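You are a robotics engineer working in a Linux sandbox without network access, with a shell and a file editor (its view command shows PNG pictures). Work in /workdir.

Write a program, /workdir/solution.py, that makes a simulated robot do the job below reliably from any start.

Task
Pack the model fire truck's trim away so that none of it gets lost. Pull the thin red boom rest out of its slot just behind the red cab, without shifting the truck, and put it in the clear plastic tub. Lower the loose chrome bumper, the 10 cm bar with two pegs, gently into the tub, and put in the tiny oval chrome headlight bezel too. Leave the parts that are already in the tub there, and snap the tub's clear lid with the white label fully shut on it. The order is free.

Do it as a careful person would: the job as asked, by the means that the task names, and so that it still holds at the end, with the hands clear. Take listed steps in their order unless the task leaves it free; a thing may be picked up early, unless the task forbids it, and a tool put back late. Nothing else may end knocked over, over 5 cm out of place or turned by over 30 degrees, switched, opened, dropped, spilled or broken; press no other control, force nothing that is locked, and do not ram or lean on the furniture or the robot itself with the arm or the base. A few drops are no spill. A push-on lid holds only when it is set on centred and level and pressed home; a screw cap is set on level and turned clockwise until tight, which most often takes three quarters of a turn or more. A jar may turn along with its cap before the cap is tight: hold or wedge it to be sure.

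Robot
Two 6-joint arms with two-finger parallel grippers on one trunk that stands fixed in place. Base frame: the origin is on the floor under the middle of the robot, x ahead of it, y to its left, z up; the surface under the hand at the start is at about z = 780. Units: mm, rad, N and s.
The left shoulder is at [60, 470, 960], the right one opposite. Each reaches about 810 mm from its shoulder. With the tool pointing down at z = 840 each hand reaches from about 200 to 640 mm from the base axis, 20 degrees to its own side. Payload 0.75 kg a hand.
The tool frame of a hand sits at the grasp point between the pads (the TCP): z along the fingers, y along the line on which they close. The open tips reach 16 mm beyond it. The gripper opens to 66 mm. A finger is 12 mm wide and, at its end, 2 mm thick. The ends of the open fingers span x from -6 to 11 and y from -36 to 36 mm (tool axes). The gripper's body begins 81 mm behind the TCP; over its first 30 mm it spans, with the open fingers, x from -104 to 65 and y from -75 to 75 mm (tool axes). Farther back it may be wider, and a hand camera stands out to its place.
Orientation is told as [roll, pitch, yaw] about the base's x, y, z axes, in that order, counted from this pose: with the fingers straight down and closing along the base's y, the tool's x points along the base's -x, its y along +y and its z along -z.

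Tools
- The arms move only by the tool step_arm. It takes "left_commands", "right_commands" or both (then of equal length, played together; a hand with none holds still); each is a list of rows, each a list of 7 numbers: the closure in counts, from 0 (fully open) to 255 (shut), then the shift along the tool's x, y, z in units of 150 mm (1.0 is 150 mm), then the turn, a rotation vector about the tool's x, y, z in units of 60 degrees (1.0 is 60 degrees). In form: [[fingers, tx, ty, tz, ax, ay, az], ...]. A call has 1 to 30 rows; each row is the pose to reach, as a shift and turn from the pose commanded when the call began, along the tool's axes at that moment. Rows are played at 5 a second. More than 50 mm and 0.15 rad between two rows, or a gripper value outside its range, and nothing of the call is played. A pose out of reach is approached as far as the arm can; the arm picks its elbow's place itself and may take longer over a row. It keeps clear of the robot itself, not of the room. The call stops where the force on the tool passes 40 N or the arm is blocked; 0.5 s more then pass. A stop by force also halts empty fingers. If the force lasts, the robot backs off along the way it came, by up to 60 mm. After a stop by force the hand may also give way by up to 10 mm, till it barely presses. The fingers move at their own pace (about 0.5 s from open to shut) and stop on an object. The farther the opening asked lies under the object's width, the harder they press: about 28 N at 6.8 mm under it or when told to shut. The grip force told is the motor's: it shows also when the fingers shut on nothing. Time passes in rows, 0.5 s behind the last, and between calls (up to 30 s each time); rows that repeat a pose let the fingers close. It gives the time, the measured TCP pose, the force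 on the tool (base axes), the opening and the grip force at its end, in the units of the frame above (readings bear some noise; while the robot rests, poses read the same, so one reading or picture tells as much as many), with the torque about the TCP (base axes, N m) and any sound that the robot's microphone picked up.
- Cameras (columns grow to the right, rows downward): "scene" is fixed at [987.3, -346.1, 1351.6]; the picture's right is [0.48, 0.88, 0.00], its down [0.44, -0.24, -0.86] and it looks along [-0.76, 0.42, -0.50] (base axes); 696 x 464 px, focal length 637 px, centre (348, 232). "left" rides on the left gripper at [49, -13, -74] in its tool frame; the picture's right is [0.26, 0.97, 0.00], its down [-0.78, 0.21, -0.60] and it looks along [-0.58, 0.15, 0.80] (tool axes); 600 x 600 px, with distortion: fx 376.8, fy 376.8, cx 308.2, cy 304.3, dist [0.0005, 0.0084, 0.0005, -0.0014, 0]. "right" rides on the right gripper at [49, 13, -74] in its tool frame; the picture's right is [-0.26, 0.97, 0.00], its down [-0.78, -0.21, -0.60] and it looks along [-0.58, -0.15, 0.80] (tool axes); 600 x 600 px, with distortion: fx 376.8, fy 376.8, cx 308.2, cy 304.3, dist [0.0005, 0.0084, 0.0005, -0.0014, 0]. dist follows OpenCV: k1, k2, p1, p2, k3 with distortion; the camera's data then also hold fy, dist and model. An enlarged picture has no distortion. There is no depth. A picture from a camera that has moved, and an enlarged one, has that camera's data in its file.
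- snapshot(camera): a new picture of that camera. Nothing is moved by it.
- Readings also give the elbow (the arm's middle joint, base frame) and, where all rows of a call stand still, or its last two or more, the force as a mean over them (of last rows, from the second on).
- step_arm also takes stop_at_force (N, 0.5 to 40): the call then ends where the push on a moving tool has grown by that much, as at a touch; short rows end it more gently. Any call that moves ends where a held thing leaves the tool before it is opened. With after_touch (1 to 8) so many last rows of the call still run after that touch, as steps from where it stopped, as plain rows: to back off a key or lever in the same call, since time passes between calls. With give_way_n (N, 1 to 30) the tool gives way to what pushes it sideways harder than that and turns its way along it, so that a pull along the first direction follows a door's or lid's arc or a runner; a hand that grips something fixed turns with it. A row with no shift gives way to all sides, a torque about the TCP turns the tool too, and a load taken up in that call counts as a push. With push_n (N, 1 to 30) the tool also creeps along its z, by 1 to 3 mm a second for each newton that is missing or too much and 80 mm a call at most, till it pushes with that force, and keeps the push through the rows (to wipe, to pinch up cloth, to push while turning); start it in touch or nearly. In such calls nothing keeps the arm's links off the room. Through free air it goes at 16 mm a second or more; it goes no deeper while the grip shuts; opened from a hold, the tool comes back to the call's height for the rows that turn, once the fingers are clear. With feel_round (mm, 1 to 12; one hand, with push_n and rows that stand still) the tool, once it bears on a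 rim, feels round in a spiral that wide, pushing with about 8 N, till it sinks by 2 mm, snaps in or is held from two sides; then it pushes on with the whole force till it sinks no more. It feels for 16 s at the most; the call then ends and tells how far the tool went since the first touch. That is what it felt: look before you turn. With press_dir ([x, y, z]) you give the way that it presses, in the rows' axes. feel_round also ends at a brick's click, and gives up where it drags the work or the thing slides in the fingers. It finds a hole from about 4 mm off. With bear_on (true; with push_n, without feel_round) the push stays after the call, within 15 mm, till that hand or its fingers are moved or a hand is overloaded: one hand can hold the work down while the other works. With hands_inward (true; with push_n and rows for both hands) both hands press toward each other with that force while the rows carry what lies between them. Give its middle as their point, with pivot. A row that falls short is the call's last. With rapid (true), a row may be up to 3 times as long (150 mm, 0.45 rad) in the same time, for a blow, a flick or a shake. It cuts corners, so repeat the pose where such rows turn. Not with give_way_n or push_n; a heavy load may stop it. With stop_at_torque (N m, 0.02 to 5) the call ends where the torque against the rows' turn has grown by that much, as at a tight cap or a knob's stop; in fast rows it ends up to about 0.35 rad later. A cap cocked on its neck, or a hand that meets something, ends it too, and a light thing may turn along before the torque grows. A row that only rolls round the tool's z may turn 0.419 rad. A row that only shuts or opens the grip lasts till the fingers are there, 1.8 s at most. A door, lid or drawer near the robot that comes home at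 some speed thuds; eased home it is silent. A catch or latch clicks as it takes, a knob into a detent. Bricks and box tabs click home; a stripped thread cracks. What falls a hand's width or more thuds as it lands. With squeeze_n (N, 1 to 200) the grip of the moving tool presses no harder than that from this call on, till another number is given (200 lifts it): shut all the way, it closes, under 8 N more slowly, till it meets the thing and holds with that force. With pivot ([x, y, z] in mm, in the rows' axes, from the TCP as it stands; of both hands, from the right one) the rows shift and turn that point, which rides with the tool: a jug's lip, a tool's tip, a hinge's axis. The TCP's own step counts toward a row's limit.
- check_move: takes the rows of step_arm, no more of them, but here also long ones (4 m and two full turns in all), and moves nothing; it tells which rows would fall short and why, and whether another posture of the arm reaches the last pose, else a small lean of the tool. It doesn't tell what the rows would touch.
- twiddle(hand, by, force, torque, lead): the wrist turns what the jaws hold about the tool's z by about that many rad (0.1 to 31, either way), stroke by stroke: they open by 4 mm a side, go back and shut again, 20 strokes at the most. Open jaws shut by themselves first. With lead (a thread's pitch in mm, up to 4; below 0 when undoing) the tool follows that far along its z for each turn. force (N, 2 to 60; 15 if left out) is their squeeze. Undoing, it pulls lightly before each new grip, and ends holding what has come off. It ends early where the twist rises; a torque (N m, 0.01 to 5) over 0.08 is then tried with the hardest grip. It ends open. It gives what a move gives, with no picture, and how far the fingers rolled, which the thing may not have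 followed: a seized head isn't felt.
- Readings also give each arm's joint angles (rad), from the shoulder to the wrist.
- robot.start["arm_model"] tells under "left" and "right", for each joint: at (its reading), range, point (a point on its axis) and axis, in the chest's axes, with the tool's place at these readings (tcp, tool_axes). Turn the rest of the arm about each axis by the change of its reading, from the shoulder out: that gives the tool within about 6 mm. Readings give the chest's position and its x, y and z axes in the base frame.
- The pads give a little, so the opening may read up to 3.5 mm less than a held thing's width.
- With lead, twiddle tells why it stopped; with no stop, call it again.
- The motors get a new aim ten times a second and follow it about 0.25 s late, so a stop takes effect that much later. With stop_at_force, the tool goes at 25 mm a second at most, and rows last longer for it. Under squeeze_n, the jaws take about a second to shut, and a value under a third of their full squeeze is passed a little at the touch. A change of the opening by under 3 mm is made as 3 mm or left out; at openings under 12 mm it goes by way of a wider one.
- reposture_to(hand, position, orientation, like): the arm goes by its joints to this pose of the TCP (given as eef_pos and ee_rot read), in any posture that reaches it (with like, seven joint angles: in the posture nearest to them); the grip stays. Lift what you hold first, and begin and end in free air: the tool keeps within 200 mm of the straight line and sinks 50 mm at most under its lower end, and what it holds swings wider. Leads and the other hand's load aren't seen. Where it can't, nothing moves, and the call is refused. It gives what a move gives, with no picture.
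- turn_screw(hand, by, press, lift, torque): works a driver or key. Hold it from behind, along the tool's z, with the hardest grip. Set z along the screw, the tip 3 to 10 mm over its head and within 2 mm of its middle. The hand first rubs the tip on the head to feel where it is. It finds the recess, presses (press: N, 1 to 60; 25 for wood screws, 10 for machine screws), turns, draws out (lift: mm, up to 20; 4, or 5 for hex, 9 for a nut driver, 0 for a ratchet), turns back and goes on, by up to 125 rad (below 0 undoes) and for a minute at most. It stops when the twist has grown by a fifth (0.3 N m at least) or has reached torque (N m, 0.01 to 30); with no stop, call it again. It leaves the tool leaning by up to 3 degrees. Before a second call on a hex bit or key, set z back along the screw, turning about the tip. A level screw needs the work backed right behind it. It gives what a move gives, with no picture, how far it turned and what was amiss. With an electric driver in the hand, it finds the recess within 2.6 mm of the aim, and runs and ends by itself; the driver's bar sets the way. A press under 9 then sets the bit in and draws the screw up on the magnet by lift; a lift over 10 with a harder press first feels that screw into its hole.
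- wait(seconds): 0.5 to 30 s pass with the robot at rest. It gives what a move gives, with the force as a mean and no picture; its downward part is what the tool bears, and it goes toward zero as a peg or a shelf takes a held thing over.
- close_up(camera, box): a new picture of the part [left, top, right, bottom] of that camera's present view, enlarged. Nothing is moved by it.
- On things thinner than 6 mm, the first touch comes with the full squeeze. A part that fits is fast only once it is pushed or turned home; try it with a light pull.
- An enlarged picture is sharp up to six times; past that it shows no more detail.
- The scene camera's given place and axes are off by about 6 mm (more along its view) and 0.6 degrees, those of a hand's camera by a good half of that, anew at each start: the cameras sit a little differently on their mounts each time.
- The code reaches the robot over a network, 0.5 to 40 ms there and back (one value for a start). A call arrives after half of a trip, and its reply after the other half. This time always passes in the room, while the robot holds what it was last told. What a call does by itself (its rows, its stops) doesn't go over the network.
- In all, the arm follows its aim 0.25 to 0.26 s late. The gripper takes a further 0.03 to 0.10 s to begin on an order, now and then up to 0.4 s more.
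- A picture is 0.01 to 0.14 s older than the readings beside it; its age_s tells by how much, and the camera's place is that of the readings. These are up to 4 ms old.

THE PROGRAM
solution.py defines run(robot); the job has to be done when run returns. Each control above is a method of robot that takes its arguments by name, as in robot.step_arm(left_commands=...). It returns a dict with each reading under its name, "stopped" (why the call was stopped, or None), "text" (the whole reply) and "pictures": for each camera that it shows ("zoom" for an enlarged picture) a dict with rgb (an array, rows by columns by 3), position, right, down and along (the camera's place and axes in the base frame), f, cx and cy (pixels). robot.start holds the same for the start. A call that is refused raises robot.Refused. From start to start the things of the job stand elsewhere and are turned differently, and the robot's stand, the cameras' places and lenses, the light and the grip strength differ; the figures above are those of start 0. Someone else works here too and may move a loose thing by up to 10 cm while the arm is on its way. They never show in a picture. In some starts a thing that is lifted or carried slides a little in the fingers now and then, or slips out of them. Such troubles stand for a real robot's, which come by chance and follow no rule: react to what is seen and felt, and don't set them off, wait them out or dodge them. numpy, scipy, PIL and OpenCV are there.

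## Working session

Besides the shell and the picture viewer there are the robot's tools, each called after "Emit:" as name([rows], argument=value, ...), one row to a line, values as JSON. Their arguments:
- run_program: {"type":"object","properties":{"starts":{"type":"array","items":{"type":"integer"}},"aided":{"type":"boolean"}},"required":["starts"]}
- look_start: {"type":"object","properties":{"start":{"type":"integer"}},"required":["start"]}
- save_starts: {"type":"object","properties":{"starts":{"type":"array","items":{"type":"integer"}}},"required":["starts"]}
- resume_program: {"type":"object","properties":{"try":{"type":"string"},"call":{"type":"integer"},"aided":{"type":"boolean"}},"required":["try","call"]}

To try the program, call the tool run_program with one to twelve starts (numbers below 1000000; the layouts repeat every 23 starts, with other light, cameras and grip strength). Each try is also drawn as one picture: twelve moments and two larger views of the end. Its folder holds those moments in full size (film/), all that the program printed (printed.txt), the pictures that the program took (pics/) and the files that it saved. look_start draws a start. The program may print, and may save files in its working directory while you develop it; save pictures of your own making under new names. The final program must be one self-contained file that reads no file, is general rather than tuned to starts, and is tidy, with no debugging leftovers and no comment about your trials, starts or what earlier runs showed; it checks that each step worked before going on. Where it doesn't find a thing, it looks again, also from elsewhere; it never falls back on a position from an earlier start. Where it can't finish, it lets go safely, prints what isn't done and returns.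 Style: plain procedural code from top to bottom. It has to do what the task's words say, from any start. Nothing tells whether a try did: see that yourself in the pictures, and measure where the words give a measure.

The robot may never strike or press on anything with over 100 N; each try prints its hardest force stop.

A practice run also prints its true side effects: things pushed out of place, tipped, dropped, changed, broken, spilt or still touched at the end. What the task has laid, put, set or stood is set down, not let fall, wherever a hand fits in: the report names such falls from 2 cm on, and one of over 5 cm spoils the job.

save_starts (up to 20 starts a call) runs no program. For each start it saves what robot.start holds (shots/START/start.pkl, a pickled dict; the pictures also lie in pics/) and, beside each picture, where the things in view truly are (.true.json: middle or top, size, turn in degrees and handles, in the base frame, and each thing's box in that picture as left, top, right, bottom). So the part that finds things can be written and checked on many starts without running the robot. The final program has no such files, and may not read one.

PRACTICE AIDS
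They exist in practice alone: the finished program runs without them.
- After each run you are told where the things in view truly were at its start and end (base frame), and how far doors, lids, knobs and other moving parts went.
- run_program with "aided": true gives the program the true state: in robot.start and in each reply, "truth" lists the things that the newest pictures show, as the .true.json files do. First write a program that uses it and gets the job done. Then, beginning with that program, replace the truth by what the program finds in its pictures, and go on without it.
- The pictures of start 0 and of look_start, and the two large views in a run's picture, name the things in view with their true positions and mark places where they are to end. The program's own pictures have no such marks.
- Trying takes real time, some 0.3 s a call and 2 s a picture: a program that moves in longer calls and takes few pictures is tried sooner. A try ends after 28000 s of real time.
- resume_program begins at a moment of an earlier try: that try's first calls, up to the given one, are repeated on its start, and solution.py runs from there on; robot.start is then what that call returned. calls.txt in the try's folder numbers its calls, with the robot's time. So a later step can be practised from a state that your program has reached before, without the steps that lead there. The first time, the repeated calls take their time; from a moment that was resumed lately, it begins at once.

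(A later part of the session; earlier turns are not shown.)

View /workdir/runs/035_start1003/film.png

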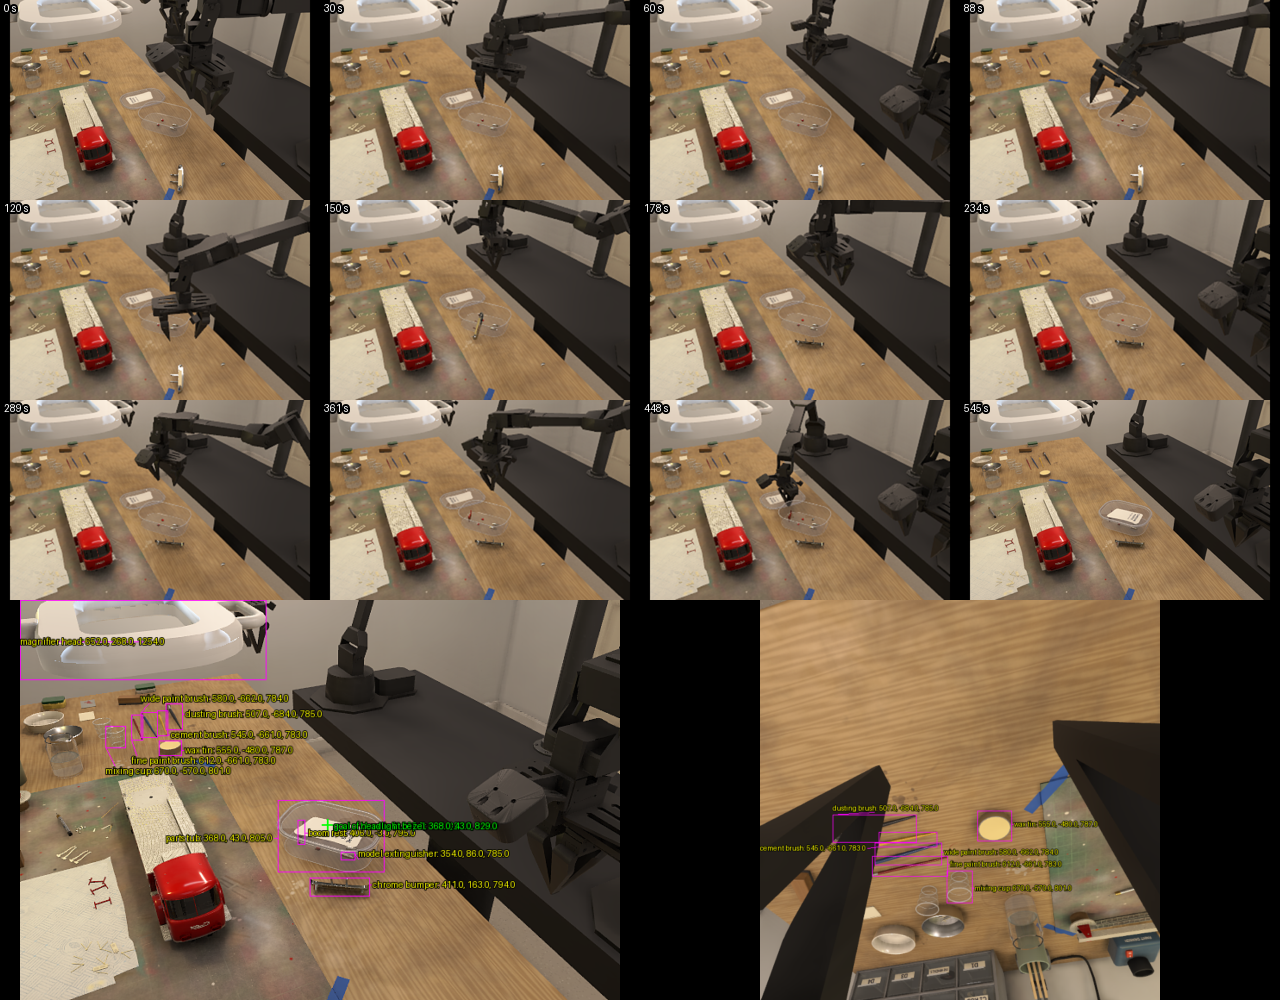

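View /workdir/runs/035_start1011/film.png

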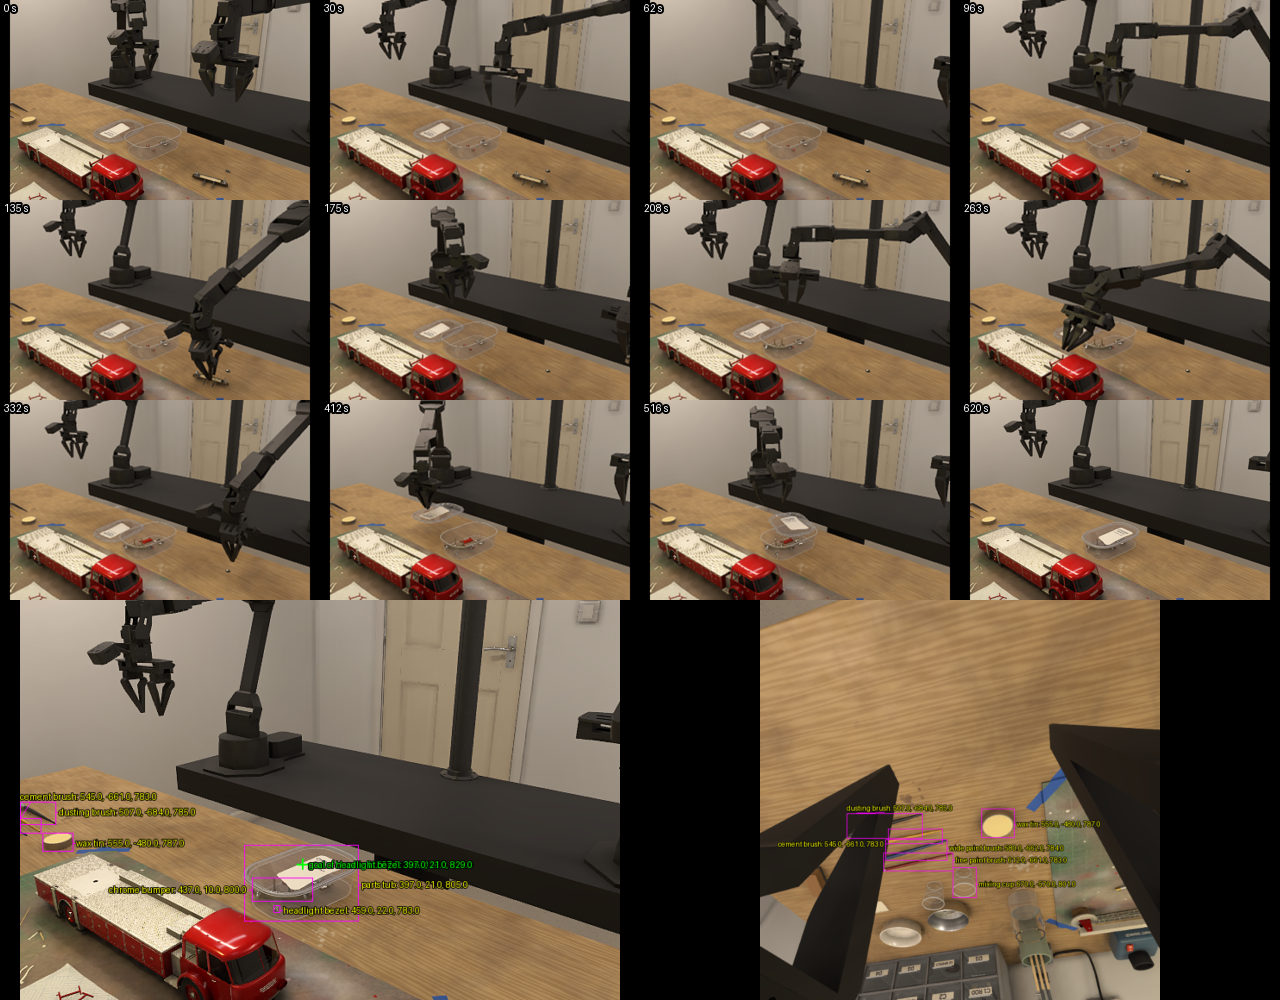

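```bash
cd /workdir; sed -n 420,900p solution.py
```

```text
def fit_lines(view, guess, stages, slack):
    """Fits a pose to the picture's lines, from wide searches to narrow ones.

    A stage is (lines, reach in mm), and a line is (points, tangents, order, least strength).
    slack is how far the pose may be from the guess (tilt, turn, sideways, height). Gives the
    pose, the share of each last line that the picture bears out, and the share in view."""
    pale = paleness(clear_of_fingers(view))
    spread = np.array([slack[0], slack[0], slack[1], slack[2], slack[2], slack[3]])
    frame = guess
    for lines, reach in stages:
        per_mm = view.focal[0] / np.linalg.norm(frame[:3, 3] - view.camera[:3, 3])
        width, reach = max(0.9, 0.5 * per_mm), max(1.5, reach * per_mm)
        points, targets, normals, counts = [], [], [], []
        for ring, tangents, order, least in lines:
            pixels, across = across_line(view, frame, ring, tangents)
            found, strength, seen = find_across(pale, pixels, across, reach, order, width)
            good = strength > least
            points.append(ring[good]), targets.append(found[good]), normals.append(across[good])
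            counts.append((good.sum(), seen.sum()))
        points, targets, normals = np.vstack(points), np.vstack(targets), np.vstack(normals)
        if len(points) < 25:
            return SimpleNamespace(pose=guess, support=np.zeros(len(stages[-1][0])), in_view=0.0, information=None)

        def misfit(trial):
            return ((project(view, apply(trial, points)) - targets) * normals).sum(1)

        frame, information = settle_pose(frame, misfit, lambda trial: difference(trial, guess) / spread,
                                         max(0.3, reach / 5))
    close = np.split(np.abs(misfit(frame)) < 0.5 * width + 0.1, np.cumsum([c[0] for c in counts])[:-1])
    return SimpleNamespace(pose=frame, information=information, in_view=np.mean([c[1] for c in counts]) / 160,
                           support=np.array([c.sum() / max(n[1], 40) for c, n in zip(close, counts)]))


LOOSE = (3 * DEG, 10 * DEG, 15.0, 12.0)
ANYHOW = (20 * DEG, 10 * DEG, 15.0, 20.0)
LYING = (0.4 * DEG, 10 * DEG, 15.0, 1.0)
FIXED = (0.2 * DEG, 0.2 * DEG, 0.3, 0.3)


def fit_tub(view, guess, slack=LOOSE, reach=8.0):
    rim = [pale_line(TUB_RIM)]
    both = rim + [pale_line(TUB_FLOOR)]
    stages = [(rim, reach), (rim, reach / 2), (rim, 2.0), (both, 3.0), (both, 1.5), (both, 1.0)]
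    return fit_lines(view, guess, stages, slack)


def fit_lid(view, guess, slack=LOOSE, reach=10.0):
    label = [(*along_polygon(LABEL, 1.0), 1, 0.04)]
    both = label + [pale_line(LID_PANEL)]
    stages = [(label, reach), (label, reach / 2), (label, 2.5), (label, 1.5), (both, 2.0), (both, 1.3), (both, 1.0)]
    return fit_lines(view, guess, stages, slack)


# ---------------------------------------------------------------- moving

# Friction makes each joint trail its aim by this much, against the way it last went.
FRICTION = np.array([2.0, 19.0, 7.0, 1.2, 3.5, 3.5]) * 1e-3
STIFFNESS = np.array([43.0, 265.0, 227.0, 10.4, 37.0, 10.4]) * 1e3     # N mm per rad
RUN_UP = 34.0
SMALL_TURN = np.array([0.7, 1.5, 2.5, 2.0, 2.0, 3.0]) * 1e-3


def new_arm(robot, hand):
    arm = SimpleNamespace(robot=robot, hand=hand, mount=nominal_mount(hand), mount_known=False,
                          errors=np.zeros(9), way=np.zeros(6), grip=0.0, load=None, snaps=0)
    take_readings(arm, robot.start)
    arm.aim = forward_kinematics(hand, arm.q)
    return arm


def take_readings(arm, reply):
    turn = Rotation.from_euler("xyz", reply[arm.hand + "_ee_rot"]).as_matrix()
    arm.q = inverse_kinematics(arm.hand, pose(turn @ TOOL_DOWN, reply[arm.hand + "_eef_pos"]))
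    arm.opening = float(reply[arm.hand + "_grip_width"])


def tool_now(arm):
    return true_tool(arm, arm.q)


def aim_for(arm, q, way):
    """The aim that holds the joints at q when each has come this way (-1 to 1)."""
    sag = np.array([0.0, 3 - 17 * np.sin(q[1] + ELBOW_OFFSET), 0.0, 0.0, 0.0, 0.0]) * 1e-3
    return forward_kinematics(arm.hand, q + sag + way * FRICTION)


def play(arm, aims):
    """Sends the arm's aim through these poses in one call. Gives the reason for a stop, if any."""
    rows = []
    for aim in aims:
        step = inverse(arm.aim) @ aim
        rows.append([arm.grip, *(step[:3, 3] / 150).tolist(), *(vector_of(step[:3, :3]) / (60 * DEG)).tolist()])
    reply = arm.robot.step_arm(**{arm.hand + "_commands": rows})
    take_readings(arm, reply)
    arm.snaps += any(line.startswith("heard") and "snap" in line for line in reply["text"].splitlines())
    arm.aim = aims[-1]
    if reply["stopped"]:
        arm.way = np.zeros(6)
        arm.aim = aim_for(arm, arm.q, arm.way)
    return reply["stopped"]


def joint_path(arm, q, goal, step):
    """Joint readings from q along a straight line of the TCP; the wrist rolls the way its range allows."""
    start, last = true_tool(arm, q), joints_for(arm, goal)
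    shift = goal[:3, 3] - start[:3, 3]
    count = int(np.ceil(max(np.linalg.norm(shift) / step, np.abs(last - q).max() / (step / 250), 1)))
    path = []
    for share in np.arange(1, count + 1) / count:
        pointing = unit((1 - share) * start[:3, 2] + share * goal[:3, 2])
        across = unit(np.cross((1, 0, 0) if abs(pointing[0]) < 0.8 else (0, 1, 0), pointing))
        between = pose(np.c_[np.cross(across, pointing), across, pointing], start[:3, 3] + share * shift)
        path.append(np.r_[joints_for(arm, between)[:5], q[5] + share * (last[5] - q[5])])
    return path


def follow(arm, path, step, rest):
    """Takes the joints through these readings, leading each by its friction. Gives the reason for a stop, if any."""
    aims = [arm.aim]
    for turn, q in zip(np.diff([arm.q, *path], axis=0), path):
        arm.way = np.clip(arm.way + turn / SMALL_TURN, -1, 1)
        last = aims[-1]
        change = difference(aim_for(arm, q, arm.way), last)
        pieces = int(max(np.linalg.norm(change[:3]) / 0.14, np.linalg.norm(change[3:]) / min(47, step + 5))) + 1
        aims += [nudged(last, change * k / pieces) for k in range(1, pieces + 1)]
    aims = aims[1:] + aims[-1:] * rest
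    for first in range(0, len(aims), 21):
        stopped = play(arm, aims[first:first + 21])
        if stopped:
            return stopped
    return None


def move(arm, *goals, step=35.0, rest=1, free=True):
    """Moves the TCP straight through true poses at `step` mm a row. Gives the reason for a stop, if any.

    A stretched arm that its own friction has stopped goes on. After a move that ends in free air,
    the readings tell anew where the arm's aim lies."""
    path, last_run = [arm.q], np.zeros(6)
    for goal in goals:
        path += joint_path(arm, path[-1], goal, step)
    for turn in np.diff(path, axis=0):
        last_run = np.where(last_run * turn > 0, last_run, 0) + turn
    for _ in range(4):
        stopped = follow(arm, path[1:], step, rest)
        if not (stopped and "force" in stopped and span_of(arm, arm.q) > 580):
            break
        path = path[np.linalg.norm(np.array(path[:-1]) - arm.q, axis=1).argmin():]
    if free and not stopped:
        lead = inverse_kinematics(arm.hand, arm.aim) - inverse_kinematics(arm.hand, aim_for(arm, arm.q, 0))
        arm.way = np.where(np.abs(last_run) > 4 * SMALL_TURN, arm.way, np.clip(lead / FRICTION, -1, 1))
        arm.aim = aim_for(arm, arm.q, arm.way)
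    return stopped


def outward_and_down(arm, goal):
    """A way in on which waist, shoulder and elbow all keep turning, so that none of them sticks."""
    return rot_z(bearing(arm, goal[:3, 3])) @ unit(np.array([0.62, 0.16, -0.77]))


def fingers_off(arm, goal):
    return apply(goal, PADS) - apply(tool_now(arm), PADS)


def nudge(arm, shift, step=5.0, rest=2):
    """Shifts the aim as it stands, which keeps the lag of a move that goes on the same way."""
    count = int(np.linalg.norm(shift) / step) + 1
    return play(arm, [shifted(arm.aim, shift * min(k / count, 1)) for k in range(1, count + rest + 1)])


def arrive(arm, goal, way=None, within=1.2, tries=3, short=0.0):
    """Brings the fingertips to a pose in ever shorter steps. Tells whether they came near enough.

    A surface may hold them up by `short` mm."""
    way = outward_and_down(arm, goal) if way is None else way
    for _ in range(tries):
        if (move(arm, shifted(goal, -RUN_UP * way), step=25) or move(arm, shifted(goal, -20 * way), step=5, rest=2)
                or any(nudge(arm, share * fingers_off(arm, goal)) for share in (0.45, 0.55, 1.0))):
            return False
        off = fingers_off(arm, goal)
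        miss = np.linalg.norm(off + np.clip(-off[2], 0, short) * UP)
        if miss < within:
            break
    return bool(miss < within + 1.5)


def bear_down(arm, q, force, rows=4):
    """Leans the fingertips straight down on what they touch at q, by loading each joint for that force alone."""
    def height(joints):
        return apply(forward_kinematics(arm.hand, joints), PADS)[2]

    levers = np.array([height(q + turn) - height(q) for turn in 1e-4 * np.eye(6)]) / 1e-4
    turns = -force * levers / STIFFNESS
    arm.way = np.clip(turns / (4 * SMALL_TURN), -1, 1)
    start = arm.aim
    change = difference(aim_for(arm, q + turns, arm.way), start)
    return play(arm, [nudged(start, change * min(k / rows, 1)) for k in range(1, rows + 3)])


def set_fingers(arm, opening, rows=4):
    arm.grip = float(np.clip(255 * (1 - opening / FULL_OPENING), 0, 255))
    play(arm, [arm.aim] * rows)


def travel(arm, goal, height=CRUISING, step=35.0):
    """Goes to a pose by way of this height, unless it is close by. Gives the reason for a stop, if any."""
    now = tool_now(arm)
    far = np.linalg.norm(goal[:2, 3] - now[:2, 3]) > 25 or np.linalg.norm(difference(goal, now)[:3]) > 25 * DEG
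    over = [drawn_in(arm, shifted(end, (height - end[2, 3]) * UP))
            for end in (now, goal) if far and end[2, 3] < height - 5]
    return move(arm, *over, goal, step=step, rest=2)


def park(arm):
    """Takes the hand out of the other's way; with something in it, no higher than it has to."""
    height = CRUISING - 30 if arm.load else 1020
    travel(arm, pose(TOOL_DOWN, (330, SHOULDER[arm.hand][1], height)), min(height, CRUISING))


def snapshot(arm):
    view = view_of(arm, arm.robot.snapshot(camera=arm.hand)["pictures"][arm.hand])
    if not arm.mount_known and arm.opening > FULL_OPENING - 2:
        arm.mount_known = calibrate_mount(view)
    return view


def box_round(view, point, half):
    """The part of a picture that shows what lies within `half` mm of a point."""
    shape = np.array(view.rgb.shape[1::-1])
    size = np.clip(half * view.focal[0] / apply(inverse(view.camera), point)[2], 50, 0.47 * shape.min())
    middle = np.clip(project(view, point), size, shape - size)
    return [int(round(edge)) for edge in (*(middle - size), *(middle + size))]


def close_up(view, point, half):
    """An enlarged picture of a point's surroundings, by the same hand at the same place."""
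    arm = view.arm
    return view_of(arm, arm.robot.close_up(camera=arm.hand, box=box_round(view, point, half))["pictures"]["zoom"])


def from_afar(robot, point, half):
    """An enlarged picture of a point's surroundings by the fixed camera."""
    part = box_round(plain_view(robot.start["pictures"]["scene"]), point, half)
    return plain_view(robot.close_up(camera="scene", box=part)["pictures"]["zoom"])


def tool_at(tip, yaw, lean=0.0, toward=0.0):
    """The tool pose with the fingertips at `tip`, closing across `yaw`, and pointing `lean` off straight down."""
    rotation = rot_z(toward) @ rot_y(-lean) @ rot_z(yaw - toward) @ TOOL_DOWN
    return pose(rotation, tip - rotation @ PADS)


def tool_looking_at(arm, target, distance, yaw, slant, pixel=(0.0, -0.3)):
    """The tool pose whose camera sees the target from that far, slanted from straight down.

    The target shows at `pixel` (in focal lengths from the centre), clear of the fingers."""
    sight = arm.mount[:3, :3] @ unit(np.array([*pixel, 1.0]))
    rotation = rot_z(yaw) @ rot_y(np.arctan2(-sight[0], sight[2]) - slant) @ TOOL_DOWN
    return pose(rotation, target - rotation @ (arm.mount[:3, 3] + distance * sight))


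def bearing(arm, point):
    return np.arctan2(*(point[:2] - SHOULDER[arm.hand][:2])[::-1])


def viewpoint(arm, target, distance, yaw=0.0, slant=15 * DEG, lowest=CRUISING - TIP):
    """A pose within reach, with the whole hand above `lowest`, that shows the target about as wished; or None."""
    wishes = [(abs(turn) / 40 + abs(lean) / 15 + farther / 40, turn * DEG, lean * DEG, farther)
              for turn in range(-180, 180, 20) for lean in (-10, 0, 10, 20, 30) for farther in (0, 25, 50, 90)]
    for _, turn, lean, farther in sorted(wishes):
        tool = tool_looking_at(arm, target, distance + farther, yaw + turn, slant + lean)
        if (tool[0, 3] > NEAREST and tool[2, 2] < -0.75 and reachable(arm, tool, 580)
                and apply(tool, hand_points(FULL_OPENING))[:, 2].min() > lowest):
            return tool
    return None


# ---------------------------------------------------------------- finding the tub and the lid

FIT = {"tub": fit_tub, "lid": fit_lid}


def seek_ring(view, name, centre, half=(150, 150), slack=LOOSE):
    """The fit of the tub or the lid round this place and at about its height, or None."""
    guesses = ring_candidates(view, TUB_RIM if name == "tub" else LID_CREST, centre, half)
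    if name == "lid":
        guesses += [guess @ HALF_TURN for guess in guesses]
    best = max((FIT[name](view, guess, slack) for guess in guesses), key=lambda fit: fit.support.min())
    if best.support.min() > 0.3:
        best = max(best, FIT[name](view, best.pose, slack, 4.0), key=lambda fit: fit.support.min())
    return best if best.support.min() > 0.5 and best.in_view > 0.4 else None


def levelled(frame, z=TABLE):
    return flat_pose(frame[0, 3], frame[1, 3], yaw_of(frame), z)


# ---------------------------------------------------------------- calibration
# The joints read a few degrees off. The tub and the lid lie level on the table and look the
# same from everywhere, which gives those errors away.

# For each arm: six joint offsets, the shoulder's shift and the camera's turn about the fingertips.
ERROR_SPREAD = np.r_[np.array([1.0, 1.0, 1.0, 3.0, 2.0, 3.0]) * DEG, 2.0, 2.0, 2.0, [0.35 * DEG] * 3]


def sighting_of(view, name, fit):
    """The tub's or the lid's pose in the tool frame as one picture shows it, and the weight that it deserves."""
    model = np.diag([0.25 * DEG, 0.25 * DEG, 0.15 * DEG, 0.6, 0.6, 0.5]) ** 2
    spread = model + np.linalg.inv(fit.information + 1e-3 * np.eye(6))
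    return SimpleNamespace(view=view, hand=view.arm.hand, name=name, support=fit.support.min(),
                           seen=view.arm.mount @ inverse(view.camera) @ fit.pose,
                           weight=np.linalg.cholesky(np.linalg.inv(spread)).T)


def camera_turn(errors):
    turn = rot_of(errors[9:])
    return pose(turn, PADS - turn @ PADS)


def solve_errors(sightings, spells):
    """Fits both arms' errors and one resting place for each spell; spells[i] names that of sighting i."""
    names = sorted(set(spells))

    def errors_in(values):
        return {"left": values[:12] * ERROR_SPREAD, "right": values[12:24] * ERROR_SPREAD}

    def placed(errors):
        turns = {hand: camera_turn(errors[hand]) for hand in errors}
        return [true_tool(SimpleNamespace(hand=s.hand, errors=errors[s.hand][:9]), s.view.q) @ turns[s.hand] @ s.seen
                for s in sightings]

    def misfit(values):
        places = dict(zip(names, values[24:].reshape(-1, 3)))
        rows = []
        for s, spell, frame in zip(sightings, spells, placed(errors_in(values))):
            x, y, yaw = places[spell]
            turned = (-frame[1, 2], frame[0, 2], wrap(yaw_of(frame) - yaw, np.pi))
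            rows.append(s.weight @ np.r_[turned, frame[:3, 3] - (x, y, TABLE)])
        return np.r_[np.ravel(rows), values[:24]]

    firsts = [placed(errors_in(np.zeros(24)))[spells.index(name)] for name in names]
    values = np.r_[np.zeros(24), np.ravel([(f[0, 3], f[1, 3], yaw_of(f)) for f in firsts])]
    for loss, scale in (("soft_l1", 4.0), ("cauchy", 2.5)):
        result = least_squares(misfit, values, loss=loss, f_scale=scale, x_scale="jac", max_nfev=15, ftol=1e-3)
        values = result.x
    return SimpleNamespace(errors=errors_in(values), cost=result.cost,
                           places=[flat_pose(*values[24:].reshape(-1, 3)[names.index(spell)]) for spell in spells],
                           agrees=np.linalg.norm(result.fun[:-24].reshape(-1, 6), axis=1) < 5.0)


def fit_errors(sightings):
    """The best account of the sightings, allowing that a thing was moved between two of them."""
    best = solve_errors(sightings, [(s.name, 0) for s in sightings])
    for name in ("tub", "lid"):
        own = [i for i, s in enumerate(sightings) if s.name == name]
        if np.sum(~best.agrees[own]) > 1:
            for cut in own[1:]:
                spells = [(s.name, int(s.name == name and i >= cut)) for i, s in enumerate(sightings)]
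                other = solve_errors(sightings, spells)
                other.cost += 8.0
                best = min(best, other, key=lambda account: account.cost)
    return best


def settle_errors(world):
    """Gives the arms the errors that their sightings tell, fitting each picture anew with them."""
    for last in (False, True):
        account = fit_errors(world.sightings)
        for hand, arm in world.arms.items():
            arm.errors, arm.mount = account.errors[hand][:9], camera_turn(account.errors[hand]) @ arm.mount
        for i, (s, place) in enumerate(zip(world.sightings, account.places)):
            s.seen = camera_turn(account.errors[s.hand]) @ s.seen
            again = None if last else FIT[s.name](renewed(s.view), place, reach=4.0)
            if again and again.support.min() > s.support:
                world.sightings[i] = sighting_of(s.view, s.name, again)
            world.places[s.name] = levelled(true_tool(s.view.arm, s.view.q) @ world.sightings[i].seen)
    hands = [s.hand for s, agrees in zip(world.sightings, account.agrees) if agrees]
    return account.agrees.mean() > 0.7 and all(hands.count(hand) >= 4 for hand in world.arms)


def note_rings(world, view, centre, half):
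    """Notes the tub and the lid where this picture shows them."""
    for name in FIT:
        fit = seek_ring(view, name, centre, half)
        if fit:
            world.places[name] = levelled(fit.pose)
            if view.arm.mount_known and fit.in_view > 0.6:
                world.sightings.append(sighting_of(view, name, fit))


def make_way(world, arm):
    other = world.arms[OTHER[arm.hand]]
    if abs(tool_now(other)[1, 3] - SHOULDER[other.hand][1]) > 60:
        park(other)


def look_from(world, arm, tool):
    """Clears the other hand away, goes to this pose and takes a picture past the open fingers."""
    make_way(world, arm)
    travel(arm, tool)
    if arm.opening < FULL_OPENING - 2:
        set_fingers(arm, FULL_OPENING)
    return snapshot(arm)


def survey(world, yaw=0.0, x=370.0):
    """Pictures of the whole table top in front of the robot."""
    views = []
    for hand, side in (("left", 1), ("right", -1)):
        for y in (360, 200, 40):
            target = np.array([x, side * y, TABLE])
            tool = viewpoint(world.arms[hand], target, 340, yaw, 10 * DEG)
            if tool is not None and not world.arms[hand].load:
                views.append(look_from(world, world.arms[hand], tool))
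                note_rings(world, views[-1], target, (190, 260))
    world.views = views


def calibrate(world):
    """Looks at the tub and the lid from all round with both hands. Tells whether the arms' errors are known."""
    for first_turn in (0, 30, -30):
        for arm in world.arms.values():
            for turn, slant, distance in ((-110, 10, 240), (-50, 42, 270), (0, 5, 240), (50, 42, 270), (110, 10, 240)):
                nearest = min(world.places, key=lambda name: abs(world.places[name][1, 3] - SHOULDER[arm.hand][1]))
                target = world.places[nearest if slant > 20 or turn == 0 else "tub"][:3, 3]
                yaw = bearing(arm, target) + (first_turn + turn) * DEG
                tool = viewpoint(arm, target + 15 * UP, distance, yaw, slant * DEG)
                if tool is not None:
                    note_rings(world, look_from(world, arm, tool), target, (210, 260))
        if world.sightings and settle_errors(world):
            return True
    return False


# ---------------------------------------------------------------- the parts' looks
# A part is known by its shape from above, at the height of its upper face. Its frame lies on the
# table under the place where it is gripped, with x along its length.

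def box(left, right, near, far):
    return np.array([(left, near), (right, near), (right, far), (left, far)], float)


def mirrored(half):
    """The polygon of which this is the half with x above 0."""
    return np.vstack([half, np.array(half)[::-1] * (-1, 1)]).astype(float)


def strangeness(plan, step, level=0.35):
    """From 0 to 1, how much each point of a plan picture differs from the surface round it; NaN where unseen."""
    red, green, blue = np.log(plan + 20).transpose(2, 0, 1)
    unseen = np.isnan(red)
    apart = np.zeros(unseen.shape, np.float32)
    if unseen.all():
        return apart + np.nan
    every = max(1, round(1.5 / step))
    for feature, weight in ((green, 0.8), (blue - red, 1.3), (red - green, 1.0)):
        feature = np.where(unseen, 0, feature - np.nanmedian(feature))
        coarse = cv2.medianBlur(np.clip(128 + 70 * feature[::every, ::every], 0, 255).astype(np.uint8), 31)
        ground = cv2.resize((coarse.astype(np.float32) - 128) / 70, feature.shape[::-1])
        apart += (weight * (feature - ground)) ** 2
    return np.where(unseen, np.nan, apart ** 2 / (apart ** 2 + level ** 4))


def redness(plan, step=None):
    return np.clip((np.log((plan[..., 0] + 20) / (plan[..., 1] + 20)) - 0.5) / 0.3, 0, 1)


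def chromeness(plan, step):
    blueness = np.clip((np.log((plan[..., 2] + 20) / (plan[..., 0] + 20)) - 0.2) / 0.2, 0, 1)
    return strangeness(plan, step) * (1 - redness(plan)) * (1 - blueness)


def look(shapes, face, cue, turn, step, sure):
    """Polygons at a height that show by a cue and look the same again after `turn` degrees.

    They are sought in cells of `step` mm, and a score over `sure` in an enlarged picture proves them."""
    return SimpleNamespace(shapes=shapes, face=face, cue=cue, turn=turn * DEG, step=step, sure=sure,
                           radius=np.linalg.norm(np.vstack(shapes), axis=1).max())


HORN_TOP = 88.0
```

```bash
cd /workdir; sed -n 900,1330p solution.py
```

```text
HORN_TOP = 88.0
LOOKS = {
    "bumper": look([mirrored([(0, -7.3), (20, -6.6), (30, -5.5), (40, -2.8), (45, 1.5), (48, 5.5), (45, 7.3)]),
                    box(10.3, 13.3, 7, 29), box(-13.3, -10.3, 7, 29)], 7.5, chromeness, 360, 1.5, 0.36),
    "bezel": look([outline((7.5, 3.75, 3.74, 0), 24)[0][:, :2]], 3.5, chromeness, 180, 1.0, 0.62),
    "boom rest": look([mirrored([(18, -8.8), (18, 6), (21, 9), (21, 18.2), (18, 18.2), (17, 8.8)])],
                      3.0, redness, 360, 1.5, 0.6),
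    "boom rest in its slot": look([box(-26.5, 21, -1.5, 1.5)], HORN_TOP, redness, 360, 1.0, 0.65),
    "cab": look([box(-45, 45, -40, 40)], 95.0, redness, 180, 4.0, 0.5)}


def drawn(polygon, yaw, step, radius):
    """A square mask, 2 * radius + 1 cells wide, of this polygon turned by yaw."""
    fine = np.zeros((4 * (2 * radius + 1),) * 2, np.uint8)
    corners = 4 * (polygon @ rot_z(yaw)[:2, :2].T / step + radius) + 1.5
    cv2.fillPoly(fine, [np.round(corners * 16).astype(np.int32)], 255, shift=4)
    return cv2.resize(fine, None, fx=0.25, fy=0.25, interpolation=cv2.INTER_AREA).astype(np.float32) / 255


def matches(view, name, centre, half, yaws=None, step=None, count=1):
    """The places round `centre` where each piece of this thing stands out best, as (score, pose), best first."""
    thing = LOOKS[name]
    step = step or thing.step
    yaws = np.arange(0, thing.turn, min(5.0 * step / thing.radius, 30 * DEG)) if yaws is None else yaws
    grid = plan_grid(flat_pose(*centre[:2], 0, centre[2] + thing.face), half, step)
    shown = np.nan_to_num(thing.cue(plan_picture(view, grid), step), nan=0.3).astype(np.float32)
    best, best_yaw = np.full(shown.shape, -1.0), np.zeros(shown.shape)
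    for yaw in yaws:
        pieces = [drawn(shape, yaw, step, int((thing.radius + 6) / step)) for shape in thing.shapes]
        score = 1.0
        for piece in pieces:
            around = (1 - np.max(pieces, 0)) * (ndimage.distance_transform_edt(piece < 0.5) * step < 5)
            stencil = (piece / piece.sum() - around / around.sum()).astype(np.float32)
            contrast = cv2.filter2D(shown, -1, stencil, borderType=cv2.BORDER_REPLICATE)
            score = score * np.maximum(contrast, 0) ** (1 / len(pieces))
        best_yaw[score > best] = yaw
        best = np.maximum(best, score)
    found = []
    for _ in range(count):
        row, column = np.unravel_index(best.argmax(), best.shape)
        found.append((float(best[row, column]), flat_pose(*grid[row, column, :2], best_yaw[row, column], centre[2])))
        best[np.linalg.norm(grid - grid[row, column], axis=-1) < thing.radius + 8] = -1
    return found


def match_closely(view, name, guess):
    """The score and the pose of a thing near this guess, to a fraction of a millimetre."""
    thing = LOOKS[name]
    half = (thing.radius + 16,) * 2
    yaws = yaw_of(guess) + np.linspace(-1, 1, 17) * min(8.0 / thing.radius, 40 * DEG)
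    return matches(view, name, guess[:3, 3], half, yaws, max(0.25, thing.radius / 120))[0]


FLOOR_HALF = (100, 72)
FLOOR_CELLS = plan_grid(np.eye(4), FLOOR_HALF, 1.0)


def contents_of(tub, views):
    """Which cells of the tub's floor are taken. Glints differ from picture to picture, and so drop out."""
    grid = apply(shifted(tub, 4 * UP), FLOOR_CELLS)
    on_floor = depth_inside(TUB_FLOOR, FLOOR_CELLS) > 1.5
    layers = []
    for view in views:
        strange = strangeness(np.where(on_floor[..., None], plan_picture(view, grid), np.nan), 1.0, 0.15)
        layers.append(np.isnan(strange) | ndimage.binary_dilation(strange > 0.5, iterations=2))
    return ndimage.binary_opening(np.all(layers, 0) & on_floor, iterations=2)


# ---------------------------------------------------------------- looking for things

SURVEYS = ((0.0, 370.0), (40 * DEG, 430.0), (-40 * DEG, 320.0))      # the hand's yaw and the x that it looks at
WORK_AREA = 490.0               # loose parts are sought this far round the tub


def arms_for(world, point):
    """Both arms, the one nearer to this point first."""
    return sorted(world.arms.values(), key=lambda arm: abs(point[1] - SHOULDER[arm.hand][1]))


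def look_down(world, arm, target, distance, turn=0.0, slant=8 * DEG):
    """A picture of the target by this arm's camera, or by the other's if it is out of reach; or None."""
    for each in (arm, world.arms[OTHER[arm.hand]]):
        tool = viewpoint(each, target, distance, bearing(each, target) + turn, slant)
        if tool is not None and not each.load:
            return look_from(world, each, tool)
    return None


def refit_ring(world, view, name):
    """Notes where the tub or the lid now is, if this picture shows it near its last place. Tells whether it does.

    The lid may also lie on the tub or lean on it."""
    last = world.places[name]
    fit = FIT[name](view, last, LYING, 4.0)
    for height in (0.0,) if name == "tub" else (0.0, 48.0, 24.0):
        if fit.support.min() < 0.6 or fit.in_view < 0.4:
            found = seek_ring(view, name, np.r_[last[:2, 3], TABLE + height], (170, 170), ANYHOW if height else LOOSE)
            fit = FIT[name](view, levelled(found.pose) if name == "tub" else found.pose, LYING, 4.0) if found else fit
    if fit.support.min() < 0.5 or fit.in_view < 0.4:
        return False
    if name == "tub":
        fit.pose = levelled(fit.pose if fit.pose[:3, 0] @ last[:3, 0] > 0 else fit.pose @ HALF_TURN, fit.pose[2, 3])
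    world.places[name] = fit.pose
    return True


def find_ring(world, arm, name):
    """A picture that shows the tub or the lid from above, once its place is noted; or None."""
    for sweep in (None, *SURVEYS):
        if sweep:
            survey(world, *sweep)
        for _ in range(3 if name in world.places else 0):
            last = world.places[name]
            view = look_down(world, arm, last[:3, 3], 270)
            if not view or not refit_ring(world, view, name):
                break
            if np.linalg.norm(world.places[name][:2, 3] - last[:2, 3]) < 25:
                return view
    return None


def tub_off_from_afar(world):
    """How far from its noted place the fixed camera sees the tub; None if it doesn't, as with an arm in the way."""
    place = world.places["tub"][:3, 3]
    view = from_afar(world.robot, place + 25 * UP, 140)
    fit = seek_ring(view, "tub", place)
    if not fit:
        return None
    eye, sight = view.camera[:3, 3], fit.pose[:3, 3] - view.camera[:3, 3]
    return eye + sight * (TABLE - eye[2]) / sight[2] - place


def inspect_tub(world):
    """Notes where the tub stands and which parts of its floor are taken. Tells whether it could."""
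    for _ in range(3):
        arm = arms_for(world, world.places["tub"][:3, 3])[0]
        views = [find_ring(world, arm, "tub")]
        if not views[0]:
            return False
        tub = world.places["tub"]
        views += [look_down(world, arm, tub[:3, 3], 260, turn * DEG, 14 * DEG) for turn in (-80, 80)]
        if all(view and fit_tub(view, tub, FIXED, 2.0).support[0] > 0.5 for view in views):
            world.taken = contents_of(tub, views)
            off = tub_off_from_afar(world)
            world.afar_error = world.afar_error if off is None else off
            return True
    return False


def tub_in_place(world):
    """Whether the tub stands where it was last inspected, for all that the fixed camera can tell."""
    off = tub_off_from_afar(world)
    if off is None:
        return True
    return np.linalg.norm(off) < 35 if world.afar_error is None else np.linalg.norm(off - world.afar_error) < 6


def lying_free(world, points):
    """Whether these points lie neither in the tub nor on the lid."""
    tub, lid = (apply(inverse(world.places[name]), points) for name in ("tub", "lid"))
    return (depth_inside(TUB_FLOOR, tub) < 0) & (depth_inside(TUB_RIM, lid) < 0)


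def likely_places(world, views, name):
    """Where these pictures seem to show a part outside the tub, best first."""
    found, places = [], []
    for view in views:
        found += matches(view, name, np.r_[400, view.camera[1, 3], TABLE], (190, 260), count=8)
    for score, place in sorted(found, key=lambda match: -match[0]):
        if (score > 0.6 * LOOKS[name].sure and lying_free(world, place[:3, 3])
                and np.linalg.norm(place[:3, 3] - world.places["tub"][:3, 3]) < WORK_AREA
                and all(np.linalg.norm(place[:2, 3] - other[:2, 3]) > 20 for other in places)):
            places.append(place)
    return places[:3]


def confirm(world, view, name, centre, half, yaws=None):
    """The exact pose of a thing that this picture shows round `centre`, or None."""
    for score, guess in matches(view, name, centre, half, yaws, count=3):
        thing = LOOKS[name]
        if score > 0.6 * thing.sure and lying_free(world, guess[:3, 3]):
            score, place = match_closely(close_up(view, guess[:3, 3] + thing.face * UP, thing.radius + 20), name, guess)
            if score > thing.sure:
                return place
    return None


# ---------------------------------------------------------------- where the hand fits

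TUB_HEIGHT, TUB_FLARE, LOAD_HEIGHT = 51.0, 0.1, 27.0
TRUCK_BOX = np.array([(-56.0, -300.0, 0.0), (56.0, 300.0, 100.0)])     # about the boom rest's slot
HOVER = 66.0                    # height over the table at which a thing passes over the tub
LEANS = [(0.0, 0.0)] + [(lean * DEG, toward * DEG) for lean in (8, 16, 24, 32) for toward in range(0, 360, 45)]


def grip_of(width, opening, depth=0.0, offset=0.0, turn=0.0):
    """A part's width between the fingers, their opening before they shut, their tips' height and their place on it."""
    return SimpleNamespace(width=width, opening=opening, depth=depth, spot=flat_pose(0, offset, turn * DEG, 0))


# Each part is gripped across its middle; where there is no room for that, by its pegs, its ends or askew.
GRIPS = {"bumper": (grip_of(14.6, 27.0, depth=2.0), grip_of(26.6, 38.0, offset=20.0, turn=90)),
         "bezel": (grip_of(7.5, 19.0), grip_of(15.0, 26.0, turn=90),
                   grip_of(11.0, 22.0, turn=35), grip_of(11.0, 22.0, turn=-35)),
         "boom rest": (grip_of(17.7, 30.0), grip_of(36.0, 47.0, turn=90))}


def clearance(world, points):
    """How far these points stay from the tub and the truck."""
    local = apply(inverse(world.places["tub"]), points)
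    beside = -depth_inside(TUB_RIM, local) + 7 * np.clip(1 - local[:, 2] / 40, 0, 1) - 1
    gap = np.maximum(beside, local[:, 2] - TUB_HEIGHT).min()
    local = apply(inverse(world.truck), points)
    return min(gap, np.maximum(TRUCK_BOX[0] - local, local - TRUCK_BOX[1]).max(1).min())


def strain(arm, tool):
    """How awkward a pose is for the arm, with room to rise from it; infinite beyond its reach."""
    if not (reachable(arm, tool) and reachable(arm, shifted(tool, 30 * UP))):
        return np.inf
    return max(np.linalg.norm(wrist_of(arm.hand, tool)) - 555, 0) / 15 + 0.2 * abs(joints_for(arm, tool)[5])


def fingertips_for(world, point, run_up):
    """The arm and the tool pose that best bring shut fingertips to this point, from one that lies `run_up` off it."""
    options = []
    for arm, lean in product(arms_for(world, point), (0, 8, 16, 24, 32)):
        tool = tool_at(point, bearing(arm, point), lean * DEG, bearing(arm, point))
        options.append((max(strain(arm, tool), strain(arm, shifted(tool, run_up))) + 30 * tool[2, 2], arm, tool))
    return min(options, key=lambda option: option[0])[1:]


def hover_over(tool):
    """The pose above a grip from which the camera sees what is to be gripped."""
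    return shifted(tool, 10 * tool[:3, 0] * (1, 1, 0) + (TABLE + HOVER - apply(tool, PADS)[2]) * UP)


def grasps(world, arm, name, place, grip):
    """This arm's ways to make a grip on a part that lies on the table, each with its cost, tool pose and way in."""
    hand, open_hand, spot = hand_points(grip.opening), hand_points(FULL_OPENING), place @ grip.spot
    for yaw, (lean, toward) in product((yaw_of(spot), yaw_of(spot) + np.pi), LEANS):
        tool = tool_at(spot[:3, 3], yaw, lean, yaw + toward)
        slope = abs(tool[2, 1])
        tool = shifted(tool, (max(grip.depth, slope * grip.width / 2) + 5 * abs(tool[2, 0])) * UP)
        if slope * grip.width < 0.55 * LOOKS[name].face and reachable(arm, tool) and reachable(arm, hover_over(tool)):
            for straight, way in enumerate((outward_and_down(arm, tool), tool[:3, 2])):
                path = [apply(shifted(tool, -back * way), hand) for back in (0, 12, 24, RUN_UP)]
                gap = clearance(world, np.vstack(path + [apply(hover_over(tool), open_hand)]))
                cost = lean / (8 * DEG) + 12 * slope + 2 * straight + 0.3 * abs(joints_for(arm, tool)[5])
                if gap > -4:
                    yield SimpleNamespace(cost=cost + 1.5 * max(7 - gap, 0), arm=arm, grip=grip, tool=tool, way=way)


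def hull_of(name):
    """Points round a part, in its own frame."""
    thing = LOOKS[name]
    rim = np.vstack([along_polygon(shape, 0.0, int(cv2.arcLength(shape.astype(np.float32), True) / 6) + 4)[0]
                     for shape in thing.shapes])
    return np.vstack([rim, rim + thing.face * UP])


def room_round(cells, room, points):
    """For each of these cells of the floor's map, the least room that is left at the points round it.

    A point's third number is the room that it has on top of the map's."""
    x, y, extra = np.unique(np.round(points).astype(int), axis=0).T
    wide = np.pad(room.astype(np.float32), 100, mode="edge")
    spots = (cells[:, 1:] + 100) * wide.shape[1] + cells[:, :1] + 100 + (y * wide.shape[1] + x)
    return (wide.take(spots, mode="clip") + extra.astype(np.float32)).min(1)


def load_of(name, tool, place, width):
    """A held thing: where it came from, its pose in the tool frame, its width and the opening that frees it."""
    return SimpleNamespace(name=name, source=place, held=inverse(tool) @ place, width=width,
                           release=max(width + 7, 13.0))


def resting_place(world, arm, load):
    """The best tool pose to let go of a part on the tub's floor, as (cost, tool pose in the tub's frame), or None."""
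    tub, name, held = world.places["tub"], load.name, load.held
    walls = depth_inside(TUB_FLOOR, FLOOR_CELLS)
    free = ndimage.distance_transform_edt(~world.taken) - ndimage.distance_transform_edt(world.taken)
    cells = np.argwhere(walls > 5)[:, ::-1]
    cells = cells[(cells % 3 == 0).all(1)]
    hull, hand = apply(held, hull_of(name)), hand_points(load.release)
    best = None
    for lean, toward in LEANS:
        tool = tool_at(np.zeros(3), 0.0, lean, toward)
        tool = shifted(tool, (1 - min(apply(tool, hull)[:, 2].min(), apply(tool, hand)[:, 2].min())) * UP)
        part, fingers = apply(tool, hull), apply(tool, hand)
        effort = lean / (16 * DEG) + (part[:, 2].mean() - LOOKS[name].face / 2 - 1) / 1.5
        if (best and effort > best[0]) or apply(tool, BODY)[:, 2].min() < TUB_HEIGHT + 8:
            continue
        face = (tool @ held)[:3, 2]
        sides = [-np.sign(face[2])] if abs(face[2]) > 0.17 else [1, -1]
        toppled = [part + side * np.minimum(part[:, 2:], LOAD_HEIGHT) * face for side in sides]
        by_walls = np.vstack([part, fingers[fingers[:, 2] < TUB_HEIGHT + 4]]) * (1, 1, TUB_FLARE)
        by_parts = np.vstack([part, fingers[fingers[:, 2] < LOAD_HEIGHT], *toppled]) * (1, 1, 0)
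        for yaw in np.arange(0, 360, 15) * DEG:
            turn = rot_z(yaw).T
            room = np.minimum(room_round(cells, walls, by_walls @ turn), room_round(cells, free, by_parts @ turn))
            costs = effort + 1.5 * np.maximum(8 - room, 0) + 2 / np.maximum(room, 8)
            for k in np.argsort(costs)[:60:3]:
                if best and costs[k] > best[0]:
                    break
                spot = flat_pose(*(cells[k] - FLOOR_HALF), yaw, 0) @ tool
                over = shifted(tub @ spot, HOVER * UP)
                cost = costs[k] + max(span_of(arm, joints_for(arm, over)) - 578, 0) / 5
                if (not best or cost < best[0]) and reachable(arm, over) and reachable(arm, tub @ spot):
                    best = (cost, spot)
    return best


# ---------------------------------------------------------------- packing the parts

SLOT_TILT, PLATE = 47 * DEG, 3.0


def holding(arm):
    """Whether the fingers' opening still is that of their load; if not, the load is given up."""
    if arm.load and not 0.6 * arm.load.width < arm.opening < arm.load.width + 3.5:
        arm.load = None
    return arm.load is not None


def take(arm, name, place, width):
    """Shuts the fingers on a thing of about this width. Tells whether they hold it."""
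    set_fingers(arm, 0.0, rows=6)
    if 0.45 * width < arm.opening < width + 4:
        arm.load = load_of(name, tool_now(arm), place, arm.opening)
    return holding(arm)


def let_go(arm, opening):
    """Opens the fingers a little and draws them straight up."""
    set_fingers(arm, opening)
    arm.load = None
    now = tool_now(arm)
    move(arm, shifted(now, 12 * UP), step=4, rest=0, free=False)
    move(arm, shifted(now, max(30.0, TABLE + HOVER + 10 - apply(now, PADS)[2]) * UP), step=15)


def best_grasp(world, name, place):
    """The grasp that best suits both the picking up and the setting down in the tub; or None."""
    plans = []
    arms = arms_for(world, world.places["tub"][:3, 3])
    for (far, arm), (rank, grip) in product(enumerate(arms), enumerate(GRIPS[name])):
        for plan in sorted(grasps(world, arm, name, place, grip), key=lambda each: each.cost)[:4]:
            plan.cost += 20 * far + 9 * min(rank, 1)
            plans.append(plan)
    best = None
    for plan in sorted(plans, key=lambda each: each.cost):
        if not best or plan.cost < best.cost:
            spot = resting_place(world, plan.arm, load_of(name, plan.tool, place, plan.grip.width))
            plan.cost += spot[0] if spot else 100
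            best = plan if not best or plan.cost < best.cost else best
    return best


def grip_lying(world, name, place):
    """Grips a part that lies at about this place, after a last look. Gives the arm that holds it, or None."""
    for _ in range(4):
        plan = best_grasp(world, name, place)
        if not plan:
            return None
        view = look_from(world, plan.arm, hover_over(plan.tool))
        seen = confirm(world, view, name, place[:3, 3], (110, 110))
        if seen is None:
            return None
        arm, grip, planned = plan.arm, plan.grip, place
        turn = wrap(yaw_of(seen) - yaw_of(planned), LOOKS[name].turn)
        place = world.last_seen = flat_pose(*seen[:2, 3], yaw_of(planned) + turn)
        if np.linalg.norm(place[:2, 3] - planned[:2, 3]) < 4 and abs(turn) < 10 * DEG:
            set_fingers(arm, grip.opening)
            tool = place @ inverse(planned) @ plan.tool
            if arrive(arm, shifted(tool, 1.5 * UP), plan.way, tries=2, short=4.0):
                nudge(arm, (fingers_off(arm, tool)[2] + grip.depth - 2) * UP, step=2)
                if take(arm, name, place, grip.width):
                    arm.load.held[1, 3] = 0.0
                    return arm
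            let_go(arm, grip.opening)
    return None


def slot_grasp(slot):
    """The tool pose that pinches the boom rest's near horn, slanting in from the front with the camera on top."""
    rotation = slot[:3, :3] @ rot_y(-SLOT_TILT) @ TOOL_DOWN @ rot_z(np.pi)
    return pose(rotation, apply(slot, (-13.5, 0, HORN_TOP - 5)) - rotation @ PADS)


def see_slot(world, slot, back, up):
    """Looks along the boom rest from this far behind and above its grip. Gives the arm, and its pose or None."""
    arm = arms_for(world, slot[:3, 3])[0]
    tool = slot_grasp(slot)
    tool = shifted(tool, up * UP - back * slot[:3, 0] - arm.mount[1, 3] * tool[:3, 1])
    view = look_from(world, arm, tool)
    return arm, confirm(world, view, "boom rest in its slot", slot[:3, 3], (90, 130), np.arange(-30, 31, 5) * DEG)


def find_truck(world):
    """Notes where the boom rest stands on the truck, which is beside the cab's red roof. Tells whether it does."""
    for sweep in (None, *SURVEYS[1:]):
        if sweep:
            survey(world, *sweep)
        score, cab = max((matches(view, "cab", np.r_[650, view.camera[1, 3], TABLE], (130, 300), [0.0])[0]
                          for view in world.views), key=lambda match: match[0])
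        for side in (-60, 60) if score > LOOKS["cab"].sure else ():
            slot = see_slot(world, shifted(cab, (18, side, 0)), 40, 90)[1]
            if slot is not None and 35 < np.linalg.norm(slot[:2, 3] - cab[:2, 3]) < 120:
                world.truck = slot
                return True
    return False


def grip_in_slot(world):
    """Pinches the boom rest where it stands, after a last look. Gives the arm that holds it, or None."""
    for _ in range(3):
        planned = world.truck
        arm, slot = see_slot(world, planned, 35, 50)
        if slot is None:
            return None
        world.truck = slot
        if np.linalg.norm(slot[:2, 3] - planned[:2, 3]) < 4:
            set_fingers(arm, 14.0)
            tool = slot_grasp(slot)
            upright = slot @ pose(rot_x(np.pi / 2), (0, PLATE / 2, HORN_TOP - 18.2))
            way = unit(0.6 * slot[:3, 0] - 0.8 * UP)
            if arrive(arm, tool, way, tries=2) and take(arm, "boom rest", upright, PLATE):
                return arm
            let_go(arm, 14.0)
    return None
```

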